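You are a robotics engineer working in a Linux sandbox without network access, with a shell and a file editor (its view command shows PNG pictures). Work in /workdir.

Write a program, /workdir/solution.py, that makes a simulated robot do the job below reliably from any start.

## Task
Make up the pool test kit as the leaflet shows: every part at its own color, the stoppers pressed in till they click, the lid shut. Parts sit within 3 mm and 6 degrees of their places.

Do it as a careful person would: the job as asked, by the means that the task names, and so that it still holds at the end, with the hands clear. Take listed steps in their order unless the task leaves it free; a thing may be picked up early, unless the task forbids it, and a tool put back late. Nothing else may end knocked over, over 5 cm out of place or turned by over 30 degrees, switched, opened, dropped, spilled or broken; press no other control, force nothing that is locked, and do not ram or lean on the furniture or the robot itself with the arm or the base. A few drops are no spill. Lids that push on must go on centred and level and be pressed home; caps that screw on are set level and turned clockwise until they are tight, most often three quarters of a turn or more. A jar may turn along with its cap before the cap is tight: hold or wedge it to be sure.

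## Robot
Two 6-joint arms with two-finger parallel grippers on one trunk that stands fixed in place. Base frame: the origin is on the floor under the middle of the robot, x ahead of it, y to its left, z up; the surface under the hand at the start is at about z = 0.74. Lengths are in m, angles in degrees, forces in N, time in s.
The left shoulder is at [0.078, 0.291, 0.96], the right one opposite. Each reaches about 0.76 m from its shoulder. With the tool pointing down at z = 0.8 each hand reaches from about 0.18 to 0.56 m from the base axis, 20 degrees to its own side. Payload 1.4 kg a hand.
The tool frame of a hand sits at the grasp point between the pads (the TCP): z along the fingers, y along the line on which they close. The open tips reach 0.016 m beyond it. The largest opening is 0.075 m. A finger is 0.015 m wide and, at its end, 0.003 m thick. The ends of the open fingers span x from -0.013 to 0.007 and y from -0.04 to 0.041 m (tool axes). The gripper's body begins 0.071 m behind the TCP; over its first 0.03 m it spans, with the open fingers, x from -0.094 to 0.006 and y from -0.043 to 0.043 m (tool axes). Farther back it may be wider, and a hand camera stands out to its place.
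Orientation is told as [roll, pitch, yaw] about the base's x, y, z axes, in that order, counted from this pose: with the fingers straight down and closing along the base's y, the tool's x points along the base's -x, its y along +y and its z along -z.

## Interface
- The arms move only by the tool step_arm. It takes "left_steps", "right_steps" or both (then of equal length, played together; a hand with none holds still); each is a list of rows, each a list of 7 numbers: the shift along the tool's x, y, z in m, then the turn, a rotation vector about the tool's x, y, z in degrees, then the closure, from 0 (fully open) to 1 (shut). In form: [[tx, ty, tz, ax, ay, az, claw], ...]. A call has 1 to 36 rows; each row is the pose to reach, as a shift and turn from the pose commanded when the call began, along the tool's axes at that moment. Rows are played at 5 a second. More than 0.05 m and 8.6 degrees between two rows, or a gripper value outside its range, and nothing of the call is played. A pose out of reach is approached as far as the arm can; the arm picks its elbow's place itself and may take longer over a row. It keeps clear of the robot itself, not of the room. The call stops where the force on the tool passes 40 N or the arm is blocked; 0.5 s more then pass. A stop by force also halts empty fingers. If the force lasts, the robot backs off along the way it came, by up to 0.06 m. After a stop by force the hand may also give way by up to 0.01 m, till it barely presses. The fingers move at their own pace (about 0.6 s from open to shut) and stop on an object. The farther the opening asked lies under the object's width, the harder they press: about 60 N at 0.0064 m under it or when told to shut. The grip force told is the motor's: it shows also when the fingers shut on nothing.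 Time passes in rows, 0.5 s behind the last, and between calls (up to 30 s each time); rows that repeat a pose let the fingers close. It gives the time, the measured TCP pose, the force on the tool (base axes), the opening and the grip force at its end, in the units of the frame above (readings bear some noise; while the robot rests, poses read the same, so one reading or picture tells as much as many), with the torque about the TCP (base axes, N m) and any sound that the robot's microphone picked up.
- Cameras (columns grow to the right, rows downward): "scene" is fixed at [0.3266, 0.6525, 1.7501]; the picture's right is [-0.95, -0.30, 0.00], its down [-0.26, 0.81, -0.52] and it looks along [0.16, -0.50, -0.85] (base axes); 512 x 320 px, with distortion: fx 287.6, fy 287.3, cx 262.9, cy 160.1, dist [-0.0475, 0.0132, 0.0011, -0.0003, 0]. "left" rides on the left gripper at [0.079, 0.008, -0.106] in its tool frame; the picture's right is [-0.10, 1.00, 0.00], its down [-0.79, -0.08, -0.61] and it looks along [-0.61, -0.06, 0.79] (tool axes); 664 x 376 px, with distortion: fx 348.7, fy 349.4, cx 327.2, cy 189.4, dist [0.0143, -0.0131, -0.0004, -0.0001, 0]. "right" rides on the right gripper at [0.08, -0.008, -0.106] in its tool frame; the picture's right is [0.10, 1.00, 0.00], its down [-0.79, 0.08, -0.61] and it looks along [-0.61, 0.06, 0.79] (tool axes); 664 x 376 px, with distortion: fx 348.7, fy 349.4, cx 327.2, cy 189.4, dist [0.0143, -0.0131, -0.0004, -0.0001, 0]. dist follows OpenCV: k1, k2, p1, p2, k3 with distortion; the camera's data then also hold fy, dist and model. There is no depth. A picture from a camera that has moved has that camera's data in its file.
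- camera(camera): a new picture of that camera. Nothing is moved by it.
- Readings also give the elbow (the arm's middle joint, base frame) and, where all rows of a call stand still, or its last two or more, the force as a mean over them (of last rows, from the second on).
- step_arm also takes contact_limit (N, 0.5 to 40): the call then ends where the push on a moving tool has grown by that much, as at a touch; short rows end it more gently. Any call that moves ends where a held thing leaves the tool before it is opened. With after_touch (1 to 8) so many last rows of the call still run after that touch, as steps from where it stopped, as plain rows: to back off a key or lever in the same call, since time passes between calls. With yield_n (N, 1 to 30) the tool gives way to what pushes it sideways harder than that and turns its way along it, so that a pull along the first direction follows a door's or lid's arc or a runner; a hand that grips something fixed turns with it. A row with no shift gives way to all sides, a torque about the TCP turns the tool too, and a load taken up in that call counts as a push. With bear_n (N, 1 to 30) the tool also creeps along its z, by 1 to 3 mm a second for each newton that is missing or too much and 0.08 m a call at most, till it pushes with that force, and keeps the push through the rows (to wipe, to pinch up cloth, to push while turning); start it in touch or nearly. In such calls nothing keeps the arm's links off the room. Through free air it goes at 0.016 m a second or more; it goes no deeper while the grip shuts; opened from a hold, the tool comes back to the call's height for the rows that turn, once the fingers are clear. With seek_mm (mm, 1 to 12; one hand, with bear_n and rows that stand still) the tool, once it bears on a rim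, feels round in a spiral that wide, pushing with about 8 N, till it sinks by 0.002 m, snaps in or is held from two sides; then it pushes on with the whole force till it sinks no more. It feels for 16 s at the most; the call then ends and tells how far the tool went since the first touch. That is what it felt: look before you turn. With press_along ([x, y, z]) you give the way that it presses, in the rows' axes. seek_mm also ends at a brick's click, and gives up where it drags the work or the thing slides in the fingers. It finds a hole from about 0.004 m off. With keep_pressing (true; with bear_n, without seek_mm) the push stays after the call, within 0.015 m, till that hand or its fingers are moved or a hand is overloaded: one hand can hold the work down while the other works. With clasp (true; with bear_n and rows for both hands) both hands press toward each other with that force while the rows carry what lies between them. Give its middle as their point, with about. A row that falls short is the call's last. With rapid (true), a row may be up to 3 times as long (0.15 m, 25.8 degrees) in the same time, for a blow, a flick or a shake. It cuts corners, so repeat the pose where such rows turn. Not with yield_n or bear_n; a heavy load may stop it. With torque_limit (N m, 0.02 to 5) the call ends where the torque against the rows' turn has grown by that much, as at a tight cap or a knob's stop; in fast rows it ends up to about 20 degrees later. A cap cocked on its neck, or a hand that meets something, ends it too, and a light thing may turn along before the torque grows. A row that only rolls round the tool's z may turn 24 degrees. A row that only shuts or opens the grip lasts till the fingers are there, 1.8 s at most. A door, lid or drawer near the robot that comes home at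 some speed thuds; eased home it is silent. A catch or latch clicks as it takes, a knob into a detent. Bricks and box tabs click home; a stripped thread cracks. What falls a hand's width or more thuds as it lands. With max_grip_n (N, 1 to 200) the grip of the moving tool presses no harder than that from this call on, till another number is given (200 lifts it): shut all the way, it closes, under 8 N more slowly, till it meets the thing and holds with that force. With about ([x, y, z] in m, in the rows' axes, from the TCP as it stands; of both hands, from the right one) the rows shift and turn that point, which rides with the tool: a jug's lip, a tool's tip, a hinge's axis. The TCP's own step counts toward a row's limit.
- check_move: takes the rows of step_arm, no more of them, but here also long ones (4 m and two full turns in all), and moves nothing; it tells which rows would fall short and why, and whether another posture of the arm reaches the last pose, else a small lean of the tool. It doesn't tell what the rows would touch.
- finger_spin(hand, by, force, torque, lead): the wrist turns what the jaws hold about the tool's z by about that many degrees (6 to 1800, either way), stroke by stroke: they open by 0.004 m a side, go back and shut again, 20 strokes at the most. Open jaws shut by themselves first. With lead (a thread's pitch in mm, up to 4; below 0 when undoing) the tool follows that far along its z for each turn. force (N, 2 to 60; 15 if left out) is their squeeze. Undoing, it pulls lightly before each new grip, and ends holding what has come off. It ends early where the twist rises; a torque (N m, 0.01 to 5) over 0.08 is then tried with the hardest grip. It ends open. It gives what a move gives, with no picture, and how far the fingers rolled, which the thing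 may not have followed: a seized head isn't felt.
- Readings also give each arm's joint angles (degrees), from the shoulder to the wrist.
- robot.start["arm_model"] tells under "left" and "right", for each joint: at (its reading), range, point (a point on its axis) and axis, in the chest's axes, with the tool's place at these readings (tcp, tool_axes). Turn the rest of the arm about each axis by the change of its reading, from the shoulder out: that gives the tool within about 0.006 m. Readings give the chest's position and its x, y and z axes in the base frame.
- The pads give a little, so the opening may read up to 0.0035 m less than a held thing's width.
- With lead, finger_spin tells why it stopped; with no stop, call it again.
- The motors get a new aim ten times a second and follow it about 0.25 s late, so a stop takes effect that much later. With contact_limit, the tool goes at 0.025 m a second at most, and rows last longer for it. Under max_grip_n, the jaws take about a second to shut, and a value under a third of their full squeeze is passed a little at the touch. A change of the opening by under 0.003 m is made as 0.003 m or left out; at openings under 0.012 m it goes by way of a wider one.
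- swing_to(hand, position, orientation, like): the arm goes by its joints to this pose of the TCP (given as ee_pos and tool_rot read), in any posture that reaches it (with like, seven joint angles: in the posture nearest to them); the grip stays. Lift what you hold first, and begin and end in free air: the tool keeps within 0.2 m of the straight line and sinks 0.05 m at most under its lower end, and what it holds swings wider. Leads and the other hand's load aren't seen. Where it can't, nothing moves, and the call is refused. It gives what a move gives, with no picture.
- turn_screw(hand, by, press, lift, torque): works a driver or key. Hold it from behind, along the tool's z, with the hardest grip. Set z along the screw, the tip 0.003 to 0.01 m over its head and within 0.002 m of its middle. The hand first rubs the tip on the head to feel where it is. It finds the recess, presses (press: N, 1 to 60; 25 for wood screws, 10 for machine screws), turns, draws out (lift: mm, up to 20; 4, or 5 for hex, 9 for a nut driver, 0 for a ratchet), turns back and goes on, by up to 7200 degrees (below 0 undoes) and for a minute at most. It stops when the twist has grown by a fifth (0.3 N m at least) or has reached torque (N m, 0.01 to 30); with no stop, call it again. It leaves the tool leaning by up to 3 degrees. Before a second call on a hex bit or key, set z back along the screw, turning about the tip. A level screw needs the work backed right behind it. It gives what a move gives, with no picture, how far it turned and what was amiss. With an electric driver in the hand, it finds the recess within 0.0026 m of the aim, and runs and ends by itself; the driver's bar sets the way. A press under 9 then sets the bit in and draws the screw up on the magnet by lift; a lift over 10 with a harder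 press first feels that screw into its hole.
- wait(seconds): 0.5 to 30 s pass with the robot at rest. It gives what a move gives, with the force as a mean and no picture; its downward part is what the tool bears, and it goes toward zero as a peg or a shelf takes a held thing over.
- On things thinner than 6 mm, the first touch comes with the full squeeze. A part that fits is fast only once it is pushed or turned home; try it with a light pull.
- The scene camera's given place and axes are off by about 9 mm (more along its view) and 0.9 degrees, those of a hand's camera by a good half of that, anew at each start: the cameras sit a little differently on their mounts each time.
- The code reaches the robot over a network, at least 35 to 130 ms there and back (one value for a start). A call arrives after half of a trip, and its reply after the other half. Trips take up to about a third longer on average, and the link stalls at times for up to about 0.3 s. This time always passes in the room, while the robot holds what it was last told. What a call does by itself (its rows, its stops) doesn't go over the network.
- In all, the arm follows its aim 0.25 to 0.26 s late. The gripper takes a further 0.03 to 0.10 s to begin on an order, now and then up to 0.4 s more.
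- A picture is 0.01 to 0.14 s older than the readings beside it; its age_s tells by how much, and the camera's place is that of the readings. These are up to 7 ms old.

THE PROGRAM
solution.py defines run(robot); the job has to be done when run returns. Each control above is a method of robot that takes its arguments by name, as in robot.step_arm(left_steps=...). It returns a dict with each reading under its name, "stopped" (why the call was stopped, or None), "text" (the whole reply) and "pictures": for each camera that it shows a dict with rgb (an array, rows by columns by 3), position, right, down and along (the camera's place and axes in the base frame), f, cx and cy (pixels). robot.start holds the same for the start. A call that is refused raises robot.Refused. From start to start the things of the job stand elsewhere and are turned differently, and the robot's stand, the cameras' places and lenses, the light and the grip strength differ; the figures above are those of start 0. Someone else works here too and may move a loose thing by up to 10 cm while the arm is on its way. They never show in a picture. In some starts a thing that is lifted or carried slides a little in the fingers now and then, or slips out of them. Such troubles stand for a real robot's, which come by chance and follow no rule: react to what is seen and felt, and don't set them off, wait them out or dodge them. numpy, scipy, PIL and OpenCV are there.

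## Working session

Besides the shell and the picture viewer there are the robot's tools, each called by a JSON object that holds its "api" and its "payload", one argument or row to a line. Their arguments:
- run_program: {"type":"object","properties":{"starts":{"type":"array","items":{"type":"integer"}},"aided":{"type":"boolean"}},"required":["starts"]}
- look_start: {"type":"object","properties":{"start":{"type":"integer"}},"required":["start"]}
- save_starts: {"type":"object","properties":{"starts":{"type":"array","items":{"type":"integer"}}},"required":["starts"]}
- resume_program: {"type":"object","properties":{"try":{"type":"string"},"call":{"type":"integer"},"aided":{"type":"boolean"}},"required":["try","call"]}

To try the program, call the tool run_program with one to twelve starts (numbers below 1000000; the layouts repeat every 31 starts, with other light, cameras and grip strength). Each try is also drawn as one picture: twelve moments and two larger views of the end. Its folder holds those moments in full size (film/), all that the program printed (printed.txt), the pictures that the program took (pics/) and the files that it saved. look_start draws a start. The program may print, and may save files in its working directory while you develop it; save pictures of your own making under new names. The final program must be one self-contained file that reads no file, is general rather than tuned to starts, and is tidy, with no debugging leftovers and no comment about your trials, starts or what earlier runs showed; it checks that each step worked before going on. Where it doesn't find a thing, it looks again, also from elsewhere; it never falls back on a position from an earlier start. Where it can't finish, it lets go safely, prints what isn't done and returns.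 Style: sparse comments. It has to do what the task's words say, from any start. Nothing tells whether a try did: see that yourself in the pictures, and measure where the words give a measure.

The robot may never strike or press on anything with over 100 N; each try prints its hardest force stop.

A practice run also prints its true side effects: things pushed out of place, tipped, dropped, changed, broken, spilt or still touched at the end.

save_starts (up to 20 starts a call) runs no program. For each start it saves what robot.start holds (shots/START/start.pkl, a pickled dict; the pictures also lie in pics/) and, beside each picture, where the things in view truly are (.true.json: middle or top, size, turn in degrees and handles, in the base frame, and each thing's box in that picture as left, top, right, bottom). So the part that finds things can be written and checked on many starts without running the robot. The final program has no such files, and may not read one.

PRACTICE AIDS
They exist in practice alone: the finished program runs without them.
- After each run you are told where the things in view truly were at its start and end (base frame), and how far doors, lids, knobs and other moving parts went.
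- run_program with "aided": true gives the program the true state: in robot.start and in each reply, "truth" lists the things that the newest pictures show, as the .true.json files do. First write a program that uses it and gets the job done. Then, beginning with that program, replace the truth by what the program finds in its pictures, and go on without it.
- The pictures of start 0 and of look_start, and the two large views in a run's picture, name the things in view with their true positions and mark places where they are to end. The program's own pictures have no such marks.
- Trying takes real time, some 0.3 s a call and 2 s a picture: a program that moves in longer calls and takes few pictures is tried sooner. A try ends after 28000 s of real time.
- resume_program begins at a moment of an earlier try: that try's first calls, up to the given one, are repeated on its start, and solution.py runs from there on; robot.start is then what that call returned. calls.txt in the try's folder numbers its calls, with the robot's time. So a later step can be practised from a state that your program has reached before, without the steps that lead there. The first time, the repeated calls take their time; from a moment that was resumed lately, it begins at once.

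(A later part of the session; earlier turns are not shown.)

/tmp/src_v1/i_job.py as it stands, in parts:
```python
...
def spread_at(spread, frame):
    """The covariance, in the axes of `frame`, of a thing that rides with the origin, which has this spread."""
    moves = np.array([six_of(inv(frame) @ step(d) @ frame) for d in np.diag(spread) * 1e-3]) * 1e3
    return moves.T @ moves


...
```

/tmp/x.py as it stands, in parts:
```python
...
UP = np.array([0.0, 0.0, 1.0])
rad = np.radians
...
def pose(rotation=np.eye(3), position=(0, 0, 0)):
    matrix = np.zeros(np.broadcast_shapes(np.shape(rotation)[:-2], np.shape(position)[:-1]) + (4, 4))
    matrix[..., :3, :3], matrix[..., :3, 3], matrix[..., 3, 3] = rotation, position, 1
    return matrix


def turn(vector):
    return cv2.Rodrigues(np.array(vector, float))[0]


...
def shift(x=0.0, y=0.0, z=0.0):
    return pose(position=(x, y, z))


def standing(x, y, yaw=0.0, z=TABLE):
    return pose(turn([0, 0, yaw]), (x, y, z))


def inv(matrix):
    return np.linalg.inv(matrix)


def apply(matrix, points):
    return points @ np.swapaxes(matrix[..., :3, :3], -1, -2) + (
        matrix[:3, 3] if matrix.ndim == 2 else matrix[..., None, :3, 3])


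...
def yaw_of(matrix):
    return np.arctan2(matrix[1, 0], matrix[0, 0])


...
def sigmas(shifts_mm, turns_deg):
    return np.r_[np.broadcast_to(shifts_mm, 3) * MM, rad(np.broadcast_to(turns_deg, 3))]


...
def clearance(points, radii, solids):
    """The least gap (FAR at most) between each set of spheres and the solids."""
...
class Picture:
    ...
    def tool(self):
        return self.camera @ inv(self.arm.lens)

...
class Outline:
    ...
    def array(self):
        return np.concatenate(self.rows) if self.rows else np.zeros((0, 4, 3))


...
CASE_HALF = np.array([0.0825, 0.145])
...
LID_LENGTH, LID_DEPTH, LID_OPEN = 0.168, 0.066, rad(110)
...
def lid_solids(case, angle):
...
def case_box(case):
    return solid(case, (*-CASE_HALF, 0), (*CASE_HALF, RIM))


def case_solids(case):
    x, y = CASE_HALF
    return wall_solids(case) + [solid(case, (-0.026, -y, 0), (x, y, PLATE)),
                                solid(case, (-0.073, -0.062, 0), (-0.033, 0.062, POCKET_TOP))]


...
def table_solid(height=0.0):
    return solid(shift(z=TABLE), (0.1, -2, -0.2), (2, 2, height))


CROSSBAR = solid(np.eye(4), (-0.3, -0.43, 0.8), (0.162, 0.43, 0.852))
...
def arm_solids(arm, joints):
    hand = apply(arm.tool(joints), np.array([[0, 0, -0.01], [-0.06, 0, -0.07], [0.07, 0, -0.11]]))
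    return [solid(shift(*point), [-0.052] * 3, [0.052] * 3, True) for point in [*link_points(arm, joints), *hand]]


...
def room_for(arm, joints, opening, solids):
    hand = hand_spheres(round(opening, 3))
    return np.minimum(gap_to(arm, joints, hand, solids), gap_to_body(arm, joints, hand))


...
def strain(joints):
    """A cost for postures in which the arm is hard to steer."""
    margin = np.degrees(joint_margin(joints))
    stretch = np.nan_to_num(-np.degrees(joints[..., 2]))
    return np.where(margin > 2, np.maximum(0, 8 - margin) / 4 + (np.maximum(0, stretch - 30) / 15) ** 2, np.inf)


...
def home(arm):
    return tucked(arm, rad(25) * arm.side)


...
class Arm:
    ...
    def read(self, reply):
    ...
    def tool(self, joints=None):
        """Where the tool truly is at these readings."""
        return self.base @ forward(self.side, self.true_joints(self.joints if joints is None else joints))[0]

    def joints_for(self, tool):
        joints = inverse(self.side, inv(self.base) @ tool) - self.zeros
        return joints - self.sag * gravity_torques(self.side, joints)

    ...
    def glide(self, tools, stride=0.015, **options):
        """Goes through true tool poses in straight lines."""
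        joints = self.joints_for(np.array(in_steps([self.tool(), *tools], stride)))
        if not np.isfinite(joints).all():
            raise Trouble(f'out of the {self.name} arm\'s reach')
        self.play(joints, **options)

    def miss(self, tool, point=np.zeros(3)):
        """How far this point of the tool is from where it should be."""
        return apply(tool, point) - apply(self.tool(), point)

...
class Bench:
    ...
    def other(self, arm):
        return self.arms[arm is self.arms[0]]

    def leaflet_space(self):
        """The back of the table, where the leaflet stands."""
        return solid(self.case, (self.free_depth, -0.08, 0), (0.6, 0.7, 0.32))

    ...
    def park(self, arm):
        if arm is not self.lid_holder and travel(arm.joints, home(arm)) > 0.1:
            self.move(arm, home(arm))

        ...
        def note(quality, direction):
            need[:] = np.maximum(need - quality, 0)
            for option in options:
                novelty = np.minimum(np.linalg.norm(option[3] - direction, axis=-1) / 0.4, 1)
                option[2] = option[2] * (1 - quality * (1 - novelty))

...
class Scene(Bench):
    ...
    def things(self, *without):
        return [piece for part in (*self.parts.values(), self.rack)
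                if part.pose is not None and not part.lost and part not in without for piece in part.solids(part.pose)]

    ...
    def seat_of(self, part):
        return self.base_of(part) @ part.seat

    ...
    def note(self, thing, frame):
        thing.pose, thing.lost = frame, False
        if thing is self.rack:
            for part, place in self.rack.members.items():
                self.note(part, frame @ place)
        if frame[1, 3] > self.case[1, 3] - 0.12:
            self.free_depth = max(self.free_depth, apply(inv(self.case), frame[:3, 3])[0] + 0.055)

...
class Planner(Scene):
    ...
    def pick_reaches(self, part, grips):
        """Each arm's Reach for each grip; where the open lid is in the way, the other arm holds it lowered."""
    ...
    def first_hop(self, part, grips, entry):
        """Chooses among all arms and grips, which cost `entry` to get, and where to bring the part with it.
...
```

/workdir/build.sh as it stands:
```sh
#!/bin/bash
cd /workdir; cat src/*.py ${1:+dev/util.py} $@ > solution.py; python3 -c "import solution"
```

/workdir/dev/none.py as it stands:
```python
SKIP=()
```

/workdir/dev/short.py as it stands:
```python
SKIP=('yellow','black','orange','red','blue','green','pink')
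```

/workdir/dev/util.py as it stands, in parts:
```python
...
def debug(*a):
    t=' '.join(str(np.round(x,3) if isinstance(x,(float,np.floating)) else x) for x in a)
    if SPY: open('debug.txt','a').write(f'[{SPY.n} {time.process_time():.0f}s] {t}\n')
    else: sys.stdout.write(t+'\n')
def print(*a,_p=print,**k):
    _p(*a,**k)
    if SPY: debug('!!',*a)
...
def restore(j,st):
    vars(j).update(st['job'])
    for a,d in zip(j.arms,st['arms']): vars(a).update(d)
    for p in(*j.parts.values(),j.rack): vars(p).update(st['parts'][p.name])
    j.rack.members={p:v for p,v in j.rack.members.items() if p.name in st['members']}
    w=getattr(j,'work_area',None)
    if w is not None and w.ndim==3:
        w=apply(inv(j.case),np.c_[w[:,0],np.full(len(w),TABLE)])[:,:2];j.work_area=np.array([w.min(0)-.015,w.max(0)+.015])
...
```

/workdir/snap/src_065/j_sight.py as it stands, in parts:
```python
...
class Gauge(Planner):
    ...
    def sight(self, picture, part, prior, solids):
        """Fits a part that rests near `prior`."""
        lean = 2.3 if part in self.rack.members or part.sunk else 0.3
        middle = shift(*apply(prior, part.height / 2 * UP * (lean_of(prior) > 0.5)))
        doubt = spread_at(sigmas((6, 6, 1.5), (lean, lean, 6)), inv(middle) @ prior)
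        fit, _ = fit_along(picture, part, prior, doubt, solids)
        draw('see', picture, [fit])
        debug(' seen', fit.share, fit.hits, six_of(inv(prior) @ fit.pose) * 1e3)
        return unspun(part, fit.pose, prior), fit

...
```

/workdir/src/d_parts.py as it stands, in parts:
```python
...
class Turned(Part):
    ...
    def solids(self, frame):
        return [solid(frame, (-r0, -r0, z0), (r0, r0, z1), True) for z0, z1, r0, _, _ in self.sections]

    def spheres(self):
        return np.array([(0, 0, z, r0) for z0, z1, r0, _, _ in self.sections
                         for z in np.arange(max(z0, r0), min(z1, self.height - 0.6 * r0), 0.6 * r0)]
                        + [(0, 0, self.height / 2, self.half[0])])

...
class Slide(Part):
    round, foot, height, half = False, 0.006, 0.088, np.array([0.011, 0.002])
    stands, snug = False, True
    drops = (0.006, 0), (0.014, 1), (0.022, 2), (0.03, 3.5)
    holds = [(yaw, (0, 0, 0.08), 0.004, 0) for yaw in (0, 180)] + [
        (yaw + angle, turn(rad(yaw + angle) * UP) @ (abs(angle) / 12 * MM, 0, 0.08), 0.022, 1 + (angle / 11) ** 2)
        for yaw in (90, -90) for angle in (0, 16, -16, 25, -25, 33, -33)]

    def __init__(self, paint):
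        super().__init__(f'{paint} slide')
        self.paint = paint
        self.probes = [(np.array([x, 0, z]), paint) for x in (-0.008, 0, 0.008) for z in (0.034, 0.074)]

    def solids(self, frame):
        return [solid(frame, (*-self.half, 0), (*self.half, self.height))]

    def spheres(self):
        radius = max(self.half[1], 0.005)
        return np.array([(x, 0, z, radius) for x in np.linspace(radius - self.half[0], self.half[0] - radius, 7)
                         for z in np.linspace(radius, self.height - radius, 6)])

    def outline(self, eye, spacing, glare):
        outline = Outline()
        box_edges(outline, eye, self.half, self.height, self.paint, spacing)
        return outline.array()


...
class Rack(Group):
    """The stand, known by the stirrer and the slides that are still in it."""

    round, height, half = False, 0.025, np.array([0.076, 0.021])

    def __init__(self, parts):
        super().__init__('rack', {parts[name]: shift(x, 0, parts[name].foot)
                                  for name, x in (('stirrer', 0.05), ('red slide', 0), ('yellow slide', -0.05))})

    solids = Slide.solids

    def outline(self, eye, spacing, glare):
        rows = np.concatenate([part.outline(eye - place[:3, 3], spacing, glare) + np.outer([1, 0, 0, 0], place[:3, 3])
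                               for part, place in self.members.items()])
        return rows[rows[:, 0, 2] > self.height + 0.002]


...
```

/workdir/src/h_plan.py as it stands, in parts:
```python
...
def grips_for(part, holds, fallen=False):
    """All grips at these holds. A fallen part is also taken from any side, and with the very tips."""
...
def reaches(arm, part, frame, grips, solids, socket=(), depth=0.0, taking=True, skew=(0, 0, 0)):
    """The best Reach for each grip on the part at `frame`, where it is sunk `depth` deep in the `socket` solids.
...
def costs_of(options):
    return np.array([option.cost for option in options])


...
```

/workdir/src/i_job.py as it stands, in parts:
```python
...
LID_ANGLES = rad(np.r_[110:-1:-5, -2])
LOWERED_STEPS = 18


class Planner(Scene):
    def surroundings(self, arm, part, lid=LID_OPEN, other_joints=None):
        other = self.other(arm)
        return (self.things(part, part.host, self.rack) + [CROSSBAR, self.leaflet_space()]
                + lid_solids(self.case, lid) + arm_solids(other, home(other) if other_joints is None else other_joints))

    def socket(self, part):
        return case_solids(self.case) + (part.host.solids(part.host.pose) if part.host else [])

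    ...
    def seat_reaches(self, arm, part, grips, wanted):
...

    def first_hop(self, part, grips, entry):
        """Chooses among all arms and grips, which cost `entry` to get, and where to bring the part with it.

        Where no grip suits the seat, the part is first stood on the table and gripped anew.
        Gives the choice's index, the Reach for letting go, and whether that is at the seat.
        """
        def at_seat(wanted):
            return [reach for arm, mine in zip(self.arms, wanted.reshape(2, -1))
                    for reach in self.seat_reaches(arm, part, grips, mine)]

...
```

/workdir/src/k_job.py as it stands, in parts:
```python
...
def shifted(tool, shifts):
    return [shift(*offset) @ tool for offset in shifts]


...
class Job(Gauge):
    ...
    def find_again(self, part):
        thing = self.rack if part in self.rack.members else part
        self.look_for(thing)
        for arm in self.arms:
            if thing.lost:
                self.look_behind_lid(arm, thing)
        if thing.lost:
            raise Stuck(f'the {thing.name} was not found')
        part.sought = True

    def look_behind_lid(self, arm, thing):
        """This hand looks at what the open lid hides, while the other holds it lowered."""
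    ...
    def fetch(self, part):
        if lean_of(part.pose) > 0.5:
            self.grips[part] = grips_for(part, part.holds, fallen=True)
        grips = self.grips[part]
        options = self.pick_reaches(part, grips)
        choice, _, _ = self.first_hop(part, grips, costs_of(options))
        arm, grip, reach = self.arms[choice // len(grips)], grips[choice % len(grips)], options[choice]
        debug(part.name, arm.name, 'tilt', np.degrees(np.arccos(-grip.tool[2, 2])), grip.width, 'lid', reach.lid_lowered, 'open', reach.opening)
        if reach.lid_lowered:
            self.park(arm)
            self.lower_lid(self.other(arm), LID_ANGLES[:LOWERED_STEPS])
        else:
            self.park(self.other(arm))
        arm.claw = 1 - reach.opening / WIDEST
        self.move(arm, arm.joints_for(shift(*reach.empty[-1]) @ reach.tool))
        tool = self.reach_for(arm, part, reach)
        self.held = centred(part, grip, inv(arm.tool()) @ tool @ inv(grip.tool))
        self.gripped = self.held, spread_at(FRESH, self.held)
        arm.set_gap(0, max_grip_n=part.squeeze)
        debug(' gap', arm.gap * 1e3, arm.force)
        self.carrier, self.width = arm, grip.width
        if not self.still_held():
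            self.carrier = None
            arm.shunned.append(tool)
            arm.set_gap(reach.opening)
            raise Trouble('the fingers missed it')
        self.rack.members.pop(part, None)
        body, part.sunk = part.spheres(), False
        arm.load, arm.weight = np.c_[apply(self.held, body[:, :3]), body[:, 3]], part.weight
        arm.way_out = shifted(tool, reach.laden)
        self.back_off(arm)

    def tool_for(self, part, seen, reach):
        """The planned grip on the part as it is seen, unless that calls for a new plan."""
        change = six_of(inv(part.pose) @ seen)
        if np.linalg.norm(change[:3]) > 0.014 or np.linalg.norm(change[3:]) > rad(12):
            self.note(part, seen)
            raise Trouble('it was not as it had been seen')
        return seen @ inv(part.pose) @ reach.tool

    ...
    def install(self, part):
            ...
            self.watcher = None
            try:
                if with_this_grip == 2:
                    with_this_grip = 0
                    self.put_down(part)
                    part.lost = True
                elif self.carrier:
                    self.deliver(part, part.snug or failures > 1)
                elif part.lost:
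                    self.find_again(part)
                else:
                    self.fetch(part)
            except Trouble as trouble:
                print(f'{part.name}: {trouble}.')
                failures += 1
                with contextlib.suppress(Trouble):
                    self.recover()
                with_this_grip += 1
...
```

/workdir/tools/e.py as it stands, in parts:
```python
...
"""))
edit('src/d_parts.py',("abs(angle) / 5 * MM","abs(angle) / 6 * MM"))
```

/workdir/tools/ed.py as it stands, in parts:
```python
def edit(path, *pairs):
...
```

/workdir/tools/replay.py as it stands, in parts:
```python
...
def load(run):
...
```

View /workdir/runs/068_start104/film/09_913s.png

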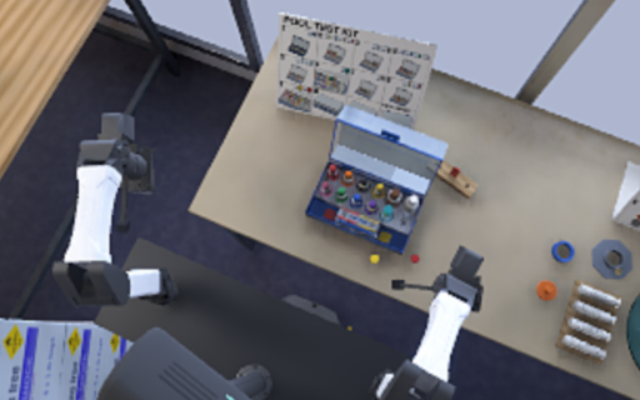

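```bash
cd /workdir && python3 - <<'E'
import re
s=open('src/d_parts.py').read()
s=s.replace("for angle in (0, 16, -16, 25, -25, 33, -33)]","for angle in (0, 8, -8, 16, -16, 24, -24)]").replace("1 + (angle / 11) ** 2)","1 + (angle / 6) ** 2)")
open('src/d_parts.py','w').write(s)
E
./build.sh dev/none.py; cat > tools/s11.py <<'E'
from replay import *
import multiprocessing as mp
S.debug=lambda*a:None
run='065_start73'
L=pickle.load(open(f'/workdir/runs/{run}/log.pkl','rb'))
def one(arg):
    dx,dy,da=arg
    j=Job(types.SimpleNamespace(start=L['start']));restore(j,pickle.loads(L['marks'][451]))
    r=j.rack.pose
    if arg==(0,0,0): print('case',j.case[:2,3],np.degrees(yaw_of(j.case)),'rack',r[:2,3],np.degrees(yaw_of(r)),'in case',(inv(j.case)@r)[:2,3],CASE_HALF)
    j.note(j.rack,shift(*j.case[:3,:3]@[dx,dy,0])@r@pose(turn(rad(da)*UP)))
    o=f'{arg} '
    for n in('yellow slide','red slide'):
        p=j.parts[n];G=j.grips[p];opt=j.pick_reaches(p,G)
        try: i,put,seat=j.first_hop(p,G,costs_of(opt))
        except Trouble: o+='NONE';continue
        g=G[i%len(G)];y=g.tool[:3,1];a=(np.degrees(np.arctan2(y[1],y[0]))+90)%180-90
        o+=f"| {n[:3]} ({p.pose[0,3]:.2f},{p.pose[1,3]:.2f}) {'lr'[i//len(G)]} {opt[i].cost:.1f}+{g.cost:.1f}+{put.cost:.1f} w{g.width*1e3:.0f} tilt {np.degrees(np.arccos(-g.tool[2,2])):.0f} ang {a:.0f} drop {put.drop*1e3:.0f}{' LID'*opt[i].lid_lowered}{'' if seat else ' RELAY'} "
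        j.rack.members.pop(p,None);p.placed=True;j.note(p,j.seat_of(p))
    return o
with mp.Pool(4) as P:
    for o in P.imap(one,[(0,0,0),(0,-.03,0),(-.03,0,0),(-.02,-.025,0),(0,-.03,15),(0,-.03,-15),(0,0,15),(0,0,-15),(-.02,-.025,15),(-.02,-.025,-15),(0,-.04,0),(0,-.02,0)]): print(o,flush=True)
E
cd tools && time python3 s11.py
```

```text
(0, 0, 0) | yel (0.69,-0.22) r 6.7+18.0+1.0 w22 tilt 50 ang 24 drop 14 LID | red (0.68,-0.27) r 5.4+3.5+2.8 w22 tilt 45 ang 8 drop 22 LID 
(0, -0.03, 0) | yel (0.69,-0.25) r 5.9+8.9+1.1 w22 tilt 45 ang 16 drop 14 LID | red (0.68,-0.30) r 0.2+1.8+3.0 w22 tilt 45 ang 0 drop 22 
(-0.03, 0, 0) | yel (0.66,-0.22) r 6.6+17.5+1.0 w22 tilt 40 ang 24 drop 14 LID | red (0.65,-0.27) r 2.0+4.8+2.1 w22 tilt 70 ang 8 drop 22 
(-0.02, -0.025, 0) | yel (0.67,-0.25) r 5.7+8.9+1.1 w22 tilt 45 ang 16 drop 14 LID | red (0.66,-0.29) r 0.2+1.5+3.1 w22 tilt 40 ang 0 drop 22 
(0, -0.03, 15) | yel (0.68,-0.25) r 5.1+1.8+1.2 w22 tilt 45 ang 0 drop 14 LID | red (0.68,-0.30) r 0.0+1.8+3.0 w22 tilt 45 ang 0 drop 22 
(0, -0.03, -15) | yel (0.70,-0.26) r 6.9+2.0+2.1 w4 tilt 70 ang 90 drop 14 | red (0.68,-0.30) r 0.4+3.5+2.8 w22 tilt 45 ang 8 drop 22 
(0, 0, 15) | yel (0.68,-0.22) r 8.1+3.8+1.1 w22 tilt 50 ang 8 drop 14 LID | red (0.68,-0.27) r 0.1+4.5+2.1 w22 tilt 65 ang 8 drop 22 
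(0, 0, -15) | yel (0.70,-0.23) r 5.0+2.0+2.1 w4 tilt 70 ang 90 drop 14 | red (0.68,-0.27) r 2.0+1.8+1.3 w4 tilt 65 ang 90 drop 14 
(-0.02, -0.025, 15) | yel (0.66,-0.24) r 5.7+1.5+1.2 w22 tilt 40 ang 0 drop 14 LID | red (0.66,-0.29) r 0.1+1.5+3.1 w22 tilt 40 ang 0 drop 22 
(-0.02, -0.025, -15) | yel (0.68,-0.25) r 3.2+1.8+1.2 w4 tilt 65 ang 90 drop 6 | red (0.66,-0.29) r 1.0+1.8+1.3 w4 tilt 65 ang 90 drop 14 
(0, -0.04, 0) | yel (0.69,-0.26) r 7.9+3.3+1.1 w22 tilt 40 ang 8 drop 14 LID | red (0.68,-0.31) r 0.1+1.8+3.0 w22 tilt 45 ang 0 drop 22 
(0, -0.02, 0) | yel (0.69,-0.24) r 6.4+8.9+1.1 w22 tilt 45 ang 16 drop 14 LID | red (0.68,-0.29) r 0.7+1.8+3.0 w22 tilt 45 ang 0 drop 22 
case [ 0.49 -0.07] 0.4802318068134799 rack [ 0.68 -0.27] -104.36832158875579 in case [ 0.19 -0.2 ] [0.08 0.14]
real	0m15.611s
user	0m28.959s
sys	0m0.670s
```

```bash
cd /workdir && sed -n 1,110p src/d_parts.py | grep -n "class Part" -A60 | head -90; sed -n 204,232p src/d_parts.py; cat > tools/s12.py <<'E'
from replay import *
import multiprocessing as mp
S.debug=lambda*a:None
run='065_start73'
L=pickle.load(open(f'/workdir/runs/{run}/log.pkl','rb'))
Rack.spheres=Slide.spheres
def one(arg):
    x,z,sk=arg
    j=Job(types.SimpleNamespace(start=L['start']));restore(j,pickle.loads(L['marks'][451]))
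    R=j.rack
    G=grips_for(R,[(yaw,(x,0,z),0.042,0) for yaw in(0,180)])
    o=f'{arg} {len(G)}'
    for a in j.arms:
        ot=j.other(a)
        sol=j.things(R,*R.members)+[CROSSBAR,j.leaflet_space()]+lid_solids(j.case,LID_OPEN)+arm_solids(ot,home(ot))
        sock=case_solids(j.case)+[s for p in R.members for s in p.solids(p.pose)]
        f=reaches(a,R,R.pose,G,sol,sock,0.0,skew=(0,0,sk))
        c=costs_of(f);i=c.argmin()
        if np.isfinite(c[i]): o+=f' {a.name} {c[i]:.1f} tilt {np.degrees(np.arccos(-G[i].tool[2,2])):.0f} open {f[i].opening:.3f} all {[int(round(np.degrees(np.arccos(-g.tool[2,2])))) for g,k in zip(G,c) if np.isfinite(k)]} z {f[i].tool[:3,2]}'
    return o
with mp.Pool(4) as P:
    for o in P.imap(one,[(x,z,sk) for x in(.05,.065) for z in(.018,) for sk in(0,-10,-15,-20,-25,15)]): print(o,flush=True)
E
cd tools && time python3 s12.py
```

```text
51:class Part:
52-    """A loose part; its frame lies in the middle of its underside, z up."""
53-
54-    round, stands, clicks, snug = True, True, False, False
55-    foot, squeeze, weight, easy_tilt = 0.0, 60, 0.1, 30
56-    most_lean, most_shift = rad(4.5), np.inf
57-    skews, glares, slips = (), (False,), ()
58-    # How far above its seat it may be let go, and the cost of that.
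59-    drops = ((0.0, 0), (0.011, 2.5))
60-
61-    def __init__(self, name):
62-        self.name, self.pose = name, None
63-        self.lost, self.sought, self.sunk, self.placed = True, False, False, False
64-        self.host = self.seat = None
65-        self.faint = 0.08 * (name in ('white', 'tube', 'black', 'block', 'stirrer'))
66-
67-    def stances(self, spacing=10):
68-        """The ways it can rest on the table."""
69-        yaws = rad(np.arange(0, 360, spacing))
70-        upright = [standing(0, 0, yaw, self.foot) for yaw in ([0] if self.round else yaws)]
71-        lying = [standing(0, 0, yaw, self.half[1]) @ pose(turn([roll, 0, 0])) @ shift(z=-self.height / 2)
72-                 for yaw in yaws for roll in rad([90, 60] if self.clicks else [90] if self.round else [90, -90])]
73-        return upright, lying + [standing(0, 0, 0, self.height) @ pose(turn([np.pi, 0, 0]))] * self.clicks
74-
75-    def askew(self, offset):
76-        """Whether it sits badly with this pose in its seat's frame."""
77-        return lean_of(offset) > self.most_lean or np.hypot(*apply(offset, self.height / 2 * UP)[:2]) > self.most_shift
78-
79-
80-class Turned(Part):
81-    """A round part made of sections: bottom, top, bottom radius and top radius in mm, and paint."""
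82-
83-    def __init__(self, name, sections, holds, weight=0.1, squeeze=60):
84-        super().__init__(name)
85-        self.weight, self.squeeze = weight, squeeze
86-        self.holds = [(0, (0, 0, height * MM), width * MM, cost) for height, width, cost in holds]
87-        self.sections = [(*np.array(section[:4]) * MM, section[4]) for section in sections]
88-        self.height = self.sections[-1][1]
89-        self.half = np.full(2, max(section[2] for section in self.sections))
90-        painted = [s for s in self.sections if s[4] not in (None, 'clear') and s[1] - s[0] > 0.005]
91-        self.probes = [(0.6 * (s[2] + s[3]) / 2 * np.array([x, y, 0]) + (s[0] + s[1]) / 2 * UP, s[4])
92-                       for s in painted for x, y in ((1, 0), (0, 1), (-1, 0), (0, -1))]
93-
94-    def solids(self, frame):
95-        return [solid(frame, (-r0, -r0, z0), (r0, r0, z1), True) for z0, z1, r0, _, _ in self.sections]
96-
97-    def spheres(self):
98-        return np.array([(0, 0, z, r0) for z0, z1, r0, _, _ in self.sections
99-                         for z in np.arange(max(z0, r0), min(z1, self.height - 0.6 * r0), 0.6 * r0)]
100-                        + [(0, 0, self.height / 2, self.half[0])])
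101-
102-    def outline(self, eye, spacing, glare):
103-        outline, distance, bearing = Outline(), np.hypot(*eye[:2]) + 1e-6, np.arctan2(eye[1], eye[0])
104-
105-        def ring(angles):
106-            return np.c_[np.cos(bearing + angles), np.sin(bearing + angles), 0 * angles]
107-
108-        for k, (z0, z1, r0, r1, paint) in enumerate(self.sections):
109-            if paint is None:
110-                continue

    def outline(self, eye, spacing, glare):
        outline = Outline()
        for (x, paint), y in itertools.product(((29, 'yellow'), (-29, 'red')), (1, -1)):
            side, top = y * eye[1] > self.half[1], eye[2] > self.height
            if side:
                rectangle(outline, (x, 14 * y, 73), (27, 0, 0), (0, 0, 7), paint, spacing,
                          (0, 1, 3, 2)[:4 - (top and not glare)])
            if top:
                rectangle(outline, (x, 12 * y, 80), (27, 0, 0), (0, 2 * y, 0), 'glaring ' * glare + paint, spacing,
                          (0, 1, 3, 2)[:4 - side])
        return outline.array()


class Group(Part):
    """Parts that stand together, each at its place in a common frame."""

    def __init__(self, name, members):
        super().__init__(name)
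        self.members = members

    @property
    def probes(self):
        return [(apply(place, point), paint) for part, place in self.members.items() for point, paint in part.probes]


class Rack(Group):
    """The stand, known by the stirrer and the slides that are still in it."""

(0.05, 0.018, 0) 44
(0.05, 0.018, -10) 44
(0.05, 0.018, -15) 44
(0.05, 0.018, -20) 44 right 5.6 tilt 50 open 0.074 all [50] z [ 0.43  0.63 -0.64]
(0.05, 0.018, -25) 44 right 3.1 tilt 50 open 0.074 all [45, 50] z [ 0.49  0.59 -0.64]
(0.05, 0.018, 15) 44
(0.065, 0.018, 0) 40
(0.065, 0.018, -10) 40
(0.065, 0.018, -15) 40
(0.065, 0.018, -20) 40 right 6.1 tilt 50 open 0.074 all [40, 35, 50] z [ 0.43  0.63 -0.64]
(0.065, 0.018, -25) 40 right 3.2 tilt 50 open 0.074 all [45, 50] z [ 0.49  0.59 -0.64]
(0.065, 0.018, 15) 40
real	0m5.760s
user	0m9.810s
sys	0m0.219s
```

```bash
cd /workdir && grep -n "def room_for" -A14 src/e_space.py && grep -n "def clearance" -A16 src/*.py && grep -n "def sight(" -A22 src/j_sight.py && sed -n 1,20p src/a_base.py && cat tools/ed.py && grep -n "def wall_solids" -A8 src/*.py && grep -n "def case_box" -A4 src/*.py
```

```text
42:def room_for(arm, joints, opening, solids):
43-    hand = hand_spheres(round(opening, 3))
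44-    return np.minimum(gap_to(arm, joints, hand, solids), gap_to_body(arm, joints, hand))
45-
46-
47-def travel(start, end):
48-    return np.linalg.norm((end - start) * [1, 1, 0.8, 0.5, 0.5, 0.3], axis=-1)
49-
50-
51-def strain(joints):
52-    """A cost for postures in which the arm is hard to steer."""
53-    margin = np.degrees(joint_margin(joints))
54-    stretch = np.nan_to_num(-np.degrees(joints[..., 2]))
55-    return np.where(margin > 2, np.maximum(0, 8 - margin) / 4 + (np.maximum(0, stretch - 30) / 15) ** 2, np.inf)
56-
src/a_base.py:113:def clearance(points, radii, solids):
src/a_base.py-114-    """The least gap (FAR at most) between each set of spheres and the solids."""
src/a_base.py-115-    flat = points.reshape(-1, 3).astype(np.float32)
src/a_base.py-116-    radii = np.broadcast_to(radii, points.shape[:-1]).ravel()
src/a_base.py-117-    gaps = np.full(len(flat), FAR)
src/a_base.py-118-    columns, reach = np.ascontiguousarray(flat.T), FAR + radii.max(initial=0)
src/a_base.py-119-    for frame, half, rounding in solids:
src/a_base.py-120-        extent = abs(frame[:3, :3]) @ half + reach
src/a_base.py-121-        near = np.flatnonzero(abs(columns[2] - frame[2, 3]) < extent[2])
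src/a_base.py-122-        for axis in (1, 0):
src/a_base.py-123-            near = near[abs(columns[axis, near] - frame[axis, 3]) < extent[axis]]
src/a_base.py-124-        if len(near):
src/a_base.py-125-            x, y, z = (abs((flat[near] - frame[:3, 3]) @ frame[:3, :3]) - half + [rounding, rounding, 0]).T
src/a_base.py-126-            side = np.hypot(np.maximum(x, 0), np.maximum(y, 0)) + np.minimum(np.maximum(x, y), 0) - rounding
src/a_base.py-127-            distance = np.hypot(np.maximum(side, 0), np.maximum(z, 0)) + np.minimum(np.maximum(side, z), 0)
src/a_base.py-128-            gaps[near] = np.minimum(gaps[near], distance - radii[near])
src/a_base.py-129-    return gaps.reshape(points.shape[:-1]).min(-1)
24:    def sight(self, picture, part, prior, solids):
25-        """Fits a part that rests near `prior`. Seen aslant, a slide's glaring rim hides how far off it is."""
26-        lean, spin = (2.3, 0.7) if part in self.rack.members or part.sunk else (0.3, 6)
27-        middle = apply(prior, part.height / 2 * UP * (lean_of(prior) > 0.5))
28-        ray = unit((middle - picture.eye) * [1, 1, 0])
29-        aslant = part in self.rack.members and not part.round and 0.17 < abs(ray @ prior[:3, 0]) < 0.75
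30-        along_ray = pose(turn(np.arctan2(ray[1], ray[0]) * UP), middle)
31-        doubt = spread_at(sigmas((0.3 if aslant else 6, 6, 1.5), (lean, lean, spin)), inv(along_ray) @ prior)
32-        fit, _ = fit_along(picture, part, prior, doubt, solids)
33-        draw('see', picture, [fit])
34-        debug(' seen', fit.share, fit.hits, six_of(inv(prior) @ fit.pose) * 1e3)
35-        return unspun(part, fit.pose, prior), fit
36-
37-    def sight_any_way_up(self, picture, part, prior, solids):
38-        """A stopper looks much alike however it rests, so where it fits poorly its other stances are tried."""
39-        seen, fit = self.sight(picture, part, prior, solids)
40-        if part.clicks and not part.sunk and 0.15 < fit.share < 0.6:
41-            place = shift(*apply(seen, part.height / 2 * UP)[:2], TABLE)
42-            best = max((self.sight(picture, part, place @ stance, solids)
43-                        for stance in itertools.chain(*part.stances(20))), key=lambda other: other[1].score)
44-            if best[1].share > 0.6 and best[1].score > 1.4 * fit.score:
45-                return best
46-        return seen, fit
"""Makes up the pool test kit in the leaflet's order and shuts its lid.

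Both arms first calibrate themselves on the case's colour rings. Each part is then found
with the hand cameras, measured in the fingers, felt into its place and checked there.
Lengths are in metres unless marked mm; the world frame is level, with the table at TABLE.
"""
import contextlib
import copy
import functools
import itertools

import cv2
import numpy as np
from scipy.optimize import least_squares
from scipy.spatial.transform import Rotation

MM = 0.001
TABLE = 0.74
UP = np.array([0.0, 0.0, 1.0])
rad = np.radians
def edit(path, *pairs):
    path='/workdir/'+path
    s=open(path).read()
    for a,b in pairs:
        if isinstance(a,tuple):
            i=s.index(a[0]); j=s.index(a[1],i) if a[1] else len(s); s=s[:i]+b+s[j:]
        else:
            assert s.count(a)==1,(path,a,s.count(a)); s=s.replace(a,b)
    open(path,'w').write(s)
src/c_case.py:51:def wall_solids(case):
src/c_case.py-52-    x, y = CASE_HALF
src/c_case.py-53-    return [solid(case, (-x, -y, 0), (0.003 - x, y, RIM)), solid(case, (x - 0.003, -y, 0), (x, y, RIM)),
src/c_case.py-54-            solid(case, (-x, -y, 0), (x, 0.003 - y, RIM)), solid(case, (-x, y - 0.003, 0), (x, y, RIM))]
src/c_case.py-55-
src/c_case.py-56-
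src/c_case.py-57-def case_box(case):
src/c_case.py-58-    return solid(case, (*-CASE_HALF, 0), (*CASE_HALF, RIM))
src/c_case.py-59-
src/c_case.py:57:def case_box(case):
src/c_case.py-58-    return solid(case, (*-CASE_HALF, 0), (*CASE_HALF, RIM))
src/c_case.py-59-
src/c_case.py-60-
src/c_case.py-61-def case_solids(case):
```

```bash
cd /workdir && cat > tools/e.py <<'E'
from ed import edit
edit('src/d_parts.py',
 ("0.022, 1 + (angle / 6) ** 2)","0.022, 1 + 0.7 * abs(angle))"),
 ('''    round, height, half = False, 0.025, np.array([0.076, 0.021])
''','''    round, height, half = False, 0.025, np.array([0.076, 0.021])
    moved = False
'''),
 ('''    solids = Slide.solids

''','''    solids, spheres = Slide.solids, Slide.spheres

    def towed(self, member, way, lever=0.11):
        """Its pose once the member has drawn it this way; it trails like a cart with its axle `lever` behind."""
        place = self.members[member][:3, 3]
        x, y, _ = lever * self.pose[:3, 0] + way
        return standing(*(apply(self.pose, place) + way)[:2], np.arctan2(y, x)) @ shift(-place[0])

'''))
edit('src/j_sight.py',
 ('''        lean, spin = (2.3, 0.7) if part in self.rack.members or part.sunk else (0.3, 6)
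''','''        lean = 2.3 if part in self.rack.members or part.sunk else 0.3
'''),
 ('''        along_ray = pose(turn(np.arctan2(ray[1], ray[0]) * UP), middle)
        doubt = spread_at(sigmas((0.3 if aslant else 6, 6, 1.5), (lean, lean, spin)), inv(along_ray) @ prior)
''','''        depth, spin = (0.3, 0.7) if aslant else (6, 6)
        along_ray = pose(turn(np.arctan2(ray[1], ray[0]) * UP), middle)
        doubt = spread_at(sigmas((depth, 6, 1.5), (lean, lean, spin)), inv(along_ray) @ prior)
'''))
edit('src/i_job.py',
 ('''LOWERED_STEPS = 18
''','''LOWERED_STEPS = 18
TOW = 0.036
'''),
 ('''    def first_hop(self, part, grips, entry):
''','''    def foresee(self, frame):
        """What the slides will cost with square grips, when their turn comes, from the rack at `frame`."""
        future, total = copy.copy(self), 0.0
        future.parts, future.rack = copy.deepcopy((self.parts, self.rack))
        future.note(future.rack, frame)
        for part in future.parts.values():
            if part in future.rack.members and not part.round and np.isfinite(total):
                grips = grips_for(part, [hold for hold in part.holds if hold[0] % 90 == 0])
                taking = costs_of(future.pick_reaches(part, grips)).reshape(2, -1) + costs_of(grips)
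                total += np.min([costs + costs_of(future.seat_reaches(arm, part, grips, np.isfinite(costs)))
                                 for arm, costs in zip(self.arms, taking)])
            future.rack.members.pop(part, None)
            future.note(part, future.seat_of(part))
        return total

    def way_to_tow(self, arm, part, reach):
        """Where the slides cannot be gripped squarely, a short way to draw the rack by the stirrer so that they can."""
        rack, body = self.rack, self.rack.spheres()
        if part not in rack.members or not part.round or rack.moved or np.isfinite(self.foresee(rack.pose)):
            return None
        around = self.things(rack, *rack.members) + [case_box(self.case), self.leaflet_space()]
        solids = self.surroundings(arm, part) + self.socket(part) + [table_solid()]
        least, best = np.inf, None
        for way in turn(np.outer(rad(np.arange(-90, 91, 30)), UP)) @ rack.pose[:3, 0] * TOW:
            frames = np.array([rack.towed(part, way, lever) for lever in (0.09, 0.14)])
            joints = arm.joints_for(pose(position=reach.laden + way) @ reach.tool)
            if (np.isfinite(strain(joints)).all() and room_for(arm, joints, reach.opening, solids).min() > 0.002
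                    and clearance(apply(frames, body[:, :3]), body[:, 3], around).min() > 0.003):
                cost = sum(map(self.foresee, frames))
                debug(' tow', way, cost)
                if cost < least:
                    least, best = cost, way
        return best

    def first_hop(self, part, grips, entry):
'''))
edit('src/k_job.py',
 ('''        part.sought = True

''','''        part.sought, thing.moved = True, False

'''),
 ('''        if reach.lid_lowered:
            self.park(arm)
''','''        tow = self.way_to_tow(arm, part, reach)
        if reach.lid_lowered:
            self.park(arm)
'''),
 ('''        self.rack.members.pop(part, None)
        body, part.sunk''','''        if tow is not None:
            tool = self.tow_rack(arm, part, tool, tow)
        self.rack.members.pop(part, None)
        body, part.sunk'''),
 ('''    def tool_for(self, part, seen, reach):
''','''    def tow_rack(self, arm, part, tool, way):
        """Draws the rack along by the held stirrer and slackens the pull; gives the tool's new pose."""
        self.note(self.rack, self.rack.towed(part, way))
        self.rack.moved = True
        with contextlib.suppress(Trouble):
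            arm.glide(shifted(tool, [way * (1 + 0.003 / TOW), way]), 0.004, touching=True)
        debug(' towed', arm.miss(shift(*way) @ tool) * 1e3, arm.gap, arm.force)
        return shift(*way) @ tool

    def tool_for(self, part, seen, reach):
'''),
 ("                elif part.lost:\n","                elif part.lost or part in self.rack.members and self.rack.moved:\n"))
E
cd tools && python3 e.py && cd .. && ./build.sh dev/none.py && cat > tools/s13.py <<'E'
from replay import *
import glob,multiprocessing as mp,time
runs={}
for r in sorted(glob.glob('/workdir/runs/06[1-7]_start*')):
    runs[int(r.split('start')[1])%31]=r.split('/')[-1]
runs[11]='065_start73'
def one(k):
    out=[];S.debug=lambda*a:out.append(' '.join(map(str,a))) if a[0]==' tow' else 0
    L=pickle.load(open(f'/workdir/runs/{runs[k]}/log.pkl','rb'))
    j=Job(types.SimpleNamespace(start=L['start']))
    for m in sorted(L['marks']):
        restore(j,pickle.loads(L['marks'][m]))
        if j.parts['pink'].placed: break
    else: return f'{k} no'
    p=j.parts['stirrer'];G=j.grips[p];opt=j.pick_reaches(p,G);i,_,_=j.first_hop(p,G,costs_of(opt))
    t=time.time();c=j.foresee(j.rack.pose);t1=time.time()
    w=j.way_to_tow(j.arms[i//len(G)],p,opt[i]) if not np.isfinite(c) else None
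    return f'{k} {c:.1f} {t1-t:.0f}s {w} {time.time()-t1:.0f}s '+'\n'.join(out)
with mp.Pool(4) as P:
    for o in P.imap(one,sorted(runs)): print(o,flush=True)
E
cd tools && time python3 s13.py
```

```text
0 3.9 2s None 0s 
1 5.9 1s None 0s 
2 12.8 1s None 0s 
3 2.8 2s None 0s 
4 6.3 1s None 0s 
5 6.2 1s None 0s 
6 6.3 1s None 0s 
7 3.1 1s None 0s 
8 5.4 1s None 0s 
9 2.7 1s None 0s 
10 6.1 1s None 0s multiprocessing.pool.RemoteTraceback: 
"""
Traceback (most recent call last):
  File "/workdir/tools/s13.py", line 17, in one
    w=j.way_to_tow(j.arms[i//len(G)],p,opt[i]) if not np.isfinite(c) else None
      ~~~~~~~~~~~~^^^^^^^^^^^^^^^^^^^^^^^^^^^^
  File "/workdir/solution.py", line 1966, in way_to_tow
    for way in turn(np.outer(rad(np.arange(-90, 91, 30)), UP)) @ rack.pose[:3, 0] * TOW:
               ~~~~^^^^^^^^^^^^^^^^^^^^^^^^^^^^^^^^^^^^^^^^^^^
  File "/workdir/solution.py", line 40, in turn
    return cv2.Rodrigues(np.array(vector, float))[0]
           ~~~~~~~~~~~~~^^^^^^^^^^^^^^^^^^^^^^^^^
cv2.error: OpenCV(4.12.0) /io/opencv/modules/calib3d/src/calibration_base.cpp:131: error: (-2:Unspecified error) in function 'void cv::Rodrigues(cv::InputArray, cv::OutputArray, cv::OutputArray)'
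> Input matrix must be 1x3 or 3x1 for a rotation vector, or 3x3 for a rotation matrix:
>     '((srcSz == Size(3, 1) || srcSz == Size(1, 3)) && srccn == 1) || (srcSz == Size(1, 1) && srccn == 3) || (srcSz == Size(3, 3) && srccn == 1)'
> where
>     'srcSz' is [3 x 7]

"""

The above exception was the direct cause of the following exception:

Traceback (most recent call last):
  File "/workdir/tools/s13.py", line 20, in <module>
    for o in P.imap(one,sorted(runs)): print(o,flush=True)
             ~~~~~~^^^^^^^^^^^^^^^^^^
cv2.error: OpenCV(4.12.0) /io/opencv/modules/calib3d/src/calibration_base.cpp:131: error: (-2:Unspecified error) in function 'void cv::Rodrigues(cv::InputArray, cv::OutputArray, cv::OutputArray)'
> Input matrix must be 1x3 or 3x1 for a rotation vector, or 3x3 for a rotation matrix:
>     '((srcSz == Size(3, 1) || srcSz == Size(1, 3)) && srccn == 1) || (srcSz == Size(1, 1) && srccn == 3) || (srcSz == Size(3, 3) && srccn == 1)'
> where
>     'srcSz' is [3 x 7]


real	0m14.387s
user	0m26.626s
sys	0m1.292s
```

```bash
cd /workdir && cat > tools/e.py <<'E'
from ed import edit
edit('src/i_job.py',
 ('''        for way in turn(np.outer(rad(np.arange(-90, 91, 30)), UP)) @ rack.pose[:3, 0] * TOW:
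''','''        for angle in rad(np.arange(-90, 91, 30)):
            way = TOW * turn(angle * UP) @ rack.pose[:3, 0]
'''))
E
cd tools && python3 e.py && cd .. && ./build.sh dev/none.py && cd tools && time python3 s13.py
```

```text
0 3.9 2s None 0s 
1 5.9 1s None 0s 
2 12.8 1s None 0s 
3 2.8 2s None 0s 
4 6.3 1s None 0s 
5 6.2 1s None 0s 
6 6.3 1s None 0s 
7 3.1 1s None 0s 
8 5.4 1s None 0s 
9 2.7 1s None 0s 
10 6.1 1s None 0s 
11 inf 0s [-0.03 -0.01  0.  ] 8s  tow [-0.03  0.01  0.  ] 23.04964866557771
 tow [-0.03 -0.01  0.  ] 21.861637233932274
 tow [-0.03 -0.03  0.  ] inf
 tow [-0.01 -0.03  0.  ] inf
 tow [ 0.01 -0.03  0.  ] inf
12 2.6 2s None 0s 
13 2.8 2s None 0s 
14 3.3 2s None 0s 
15 6.0 1s None 0s 
16 2.6 2s None 0s 
17 2.8 3s None 0s 
18 2.9 4s None 0s 
19 3.5 3s None 0s 
20 3.0 2s None 0s 
21 3.4 2s None 0s 
22 3.1 1s None 0s 
23 3.1 2s None 0s 
24 2.7 2s None 0s 
25 3.3 2s None 0s 
26 6.7 1s None 0s 
27 3.0 3s None 0s 
28 3.0 2s None 0s 
29 3.2 2s None 0s 
30 3.1 1s None 0s 
real	0m42.613s
user	1m21.334s
sys	0m2.249s
```

```bash
cd /workdir && ./build.sh dev/short.py
```

```text
(no output)
```

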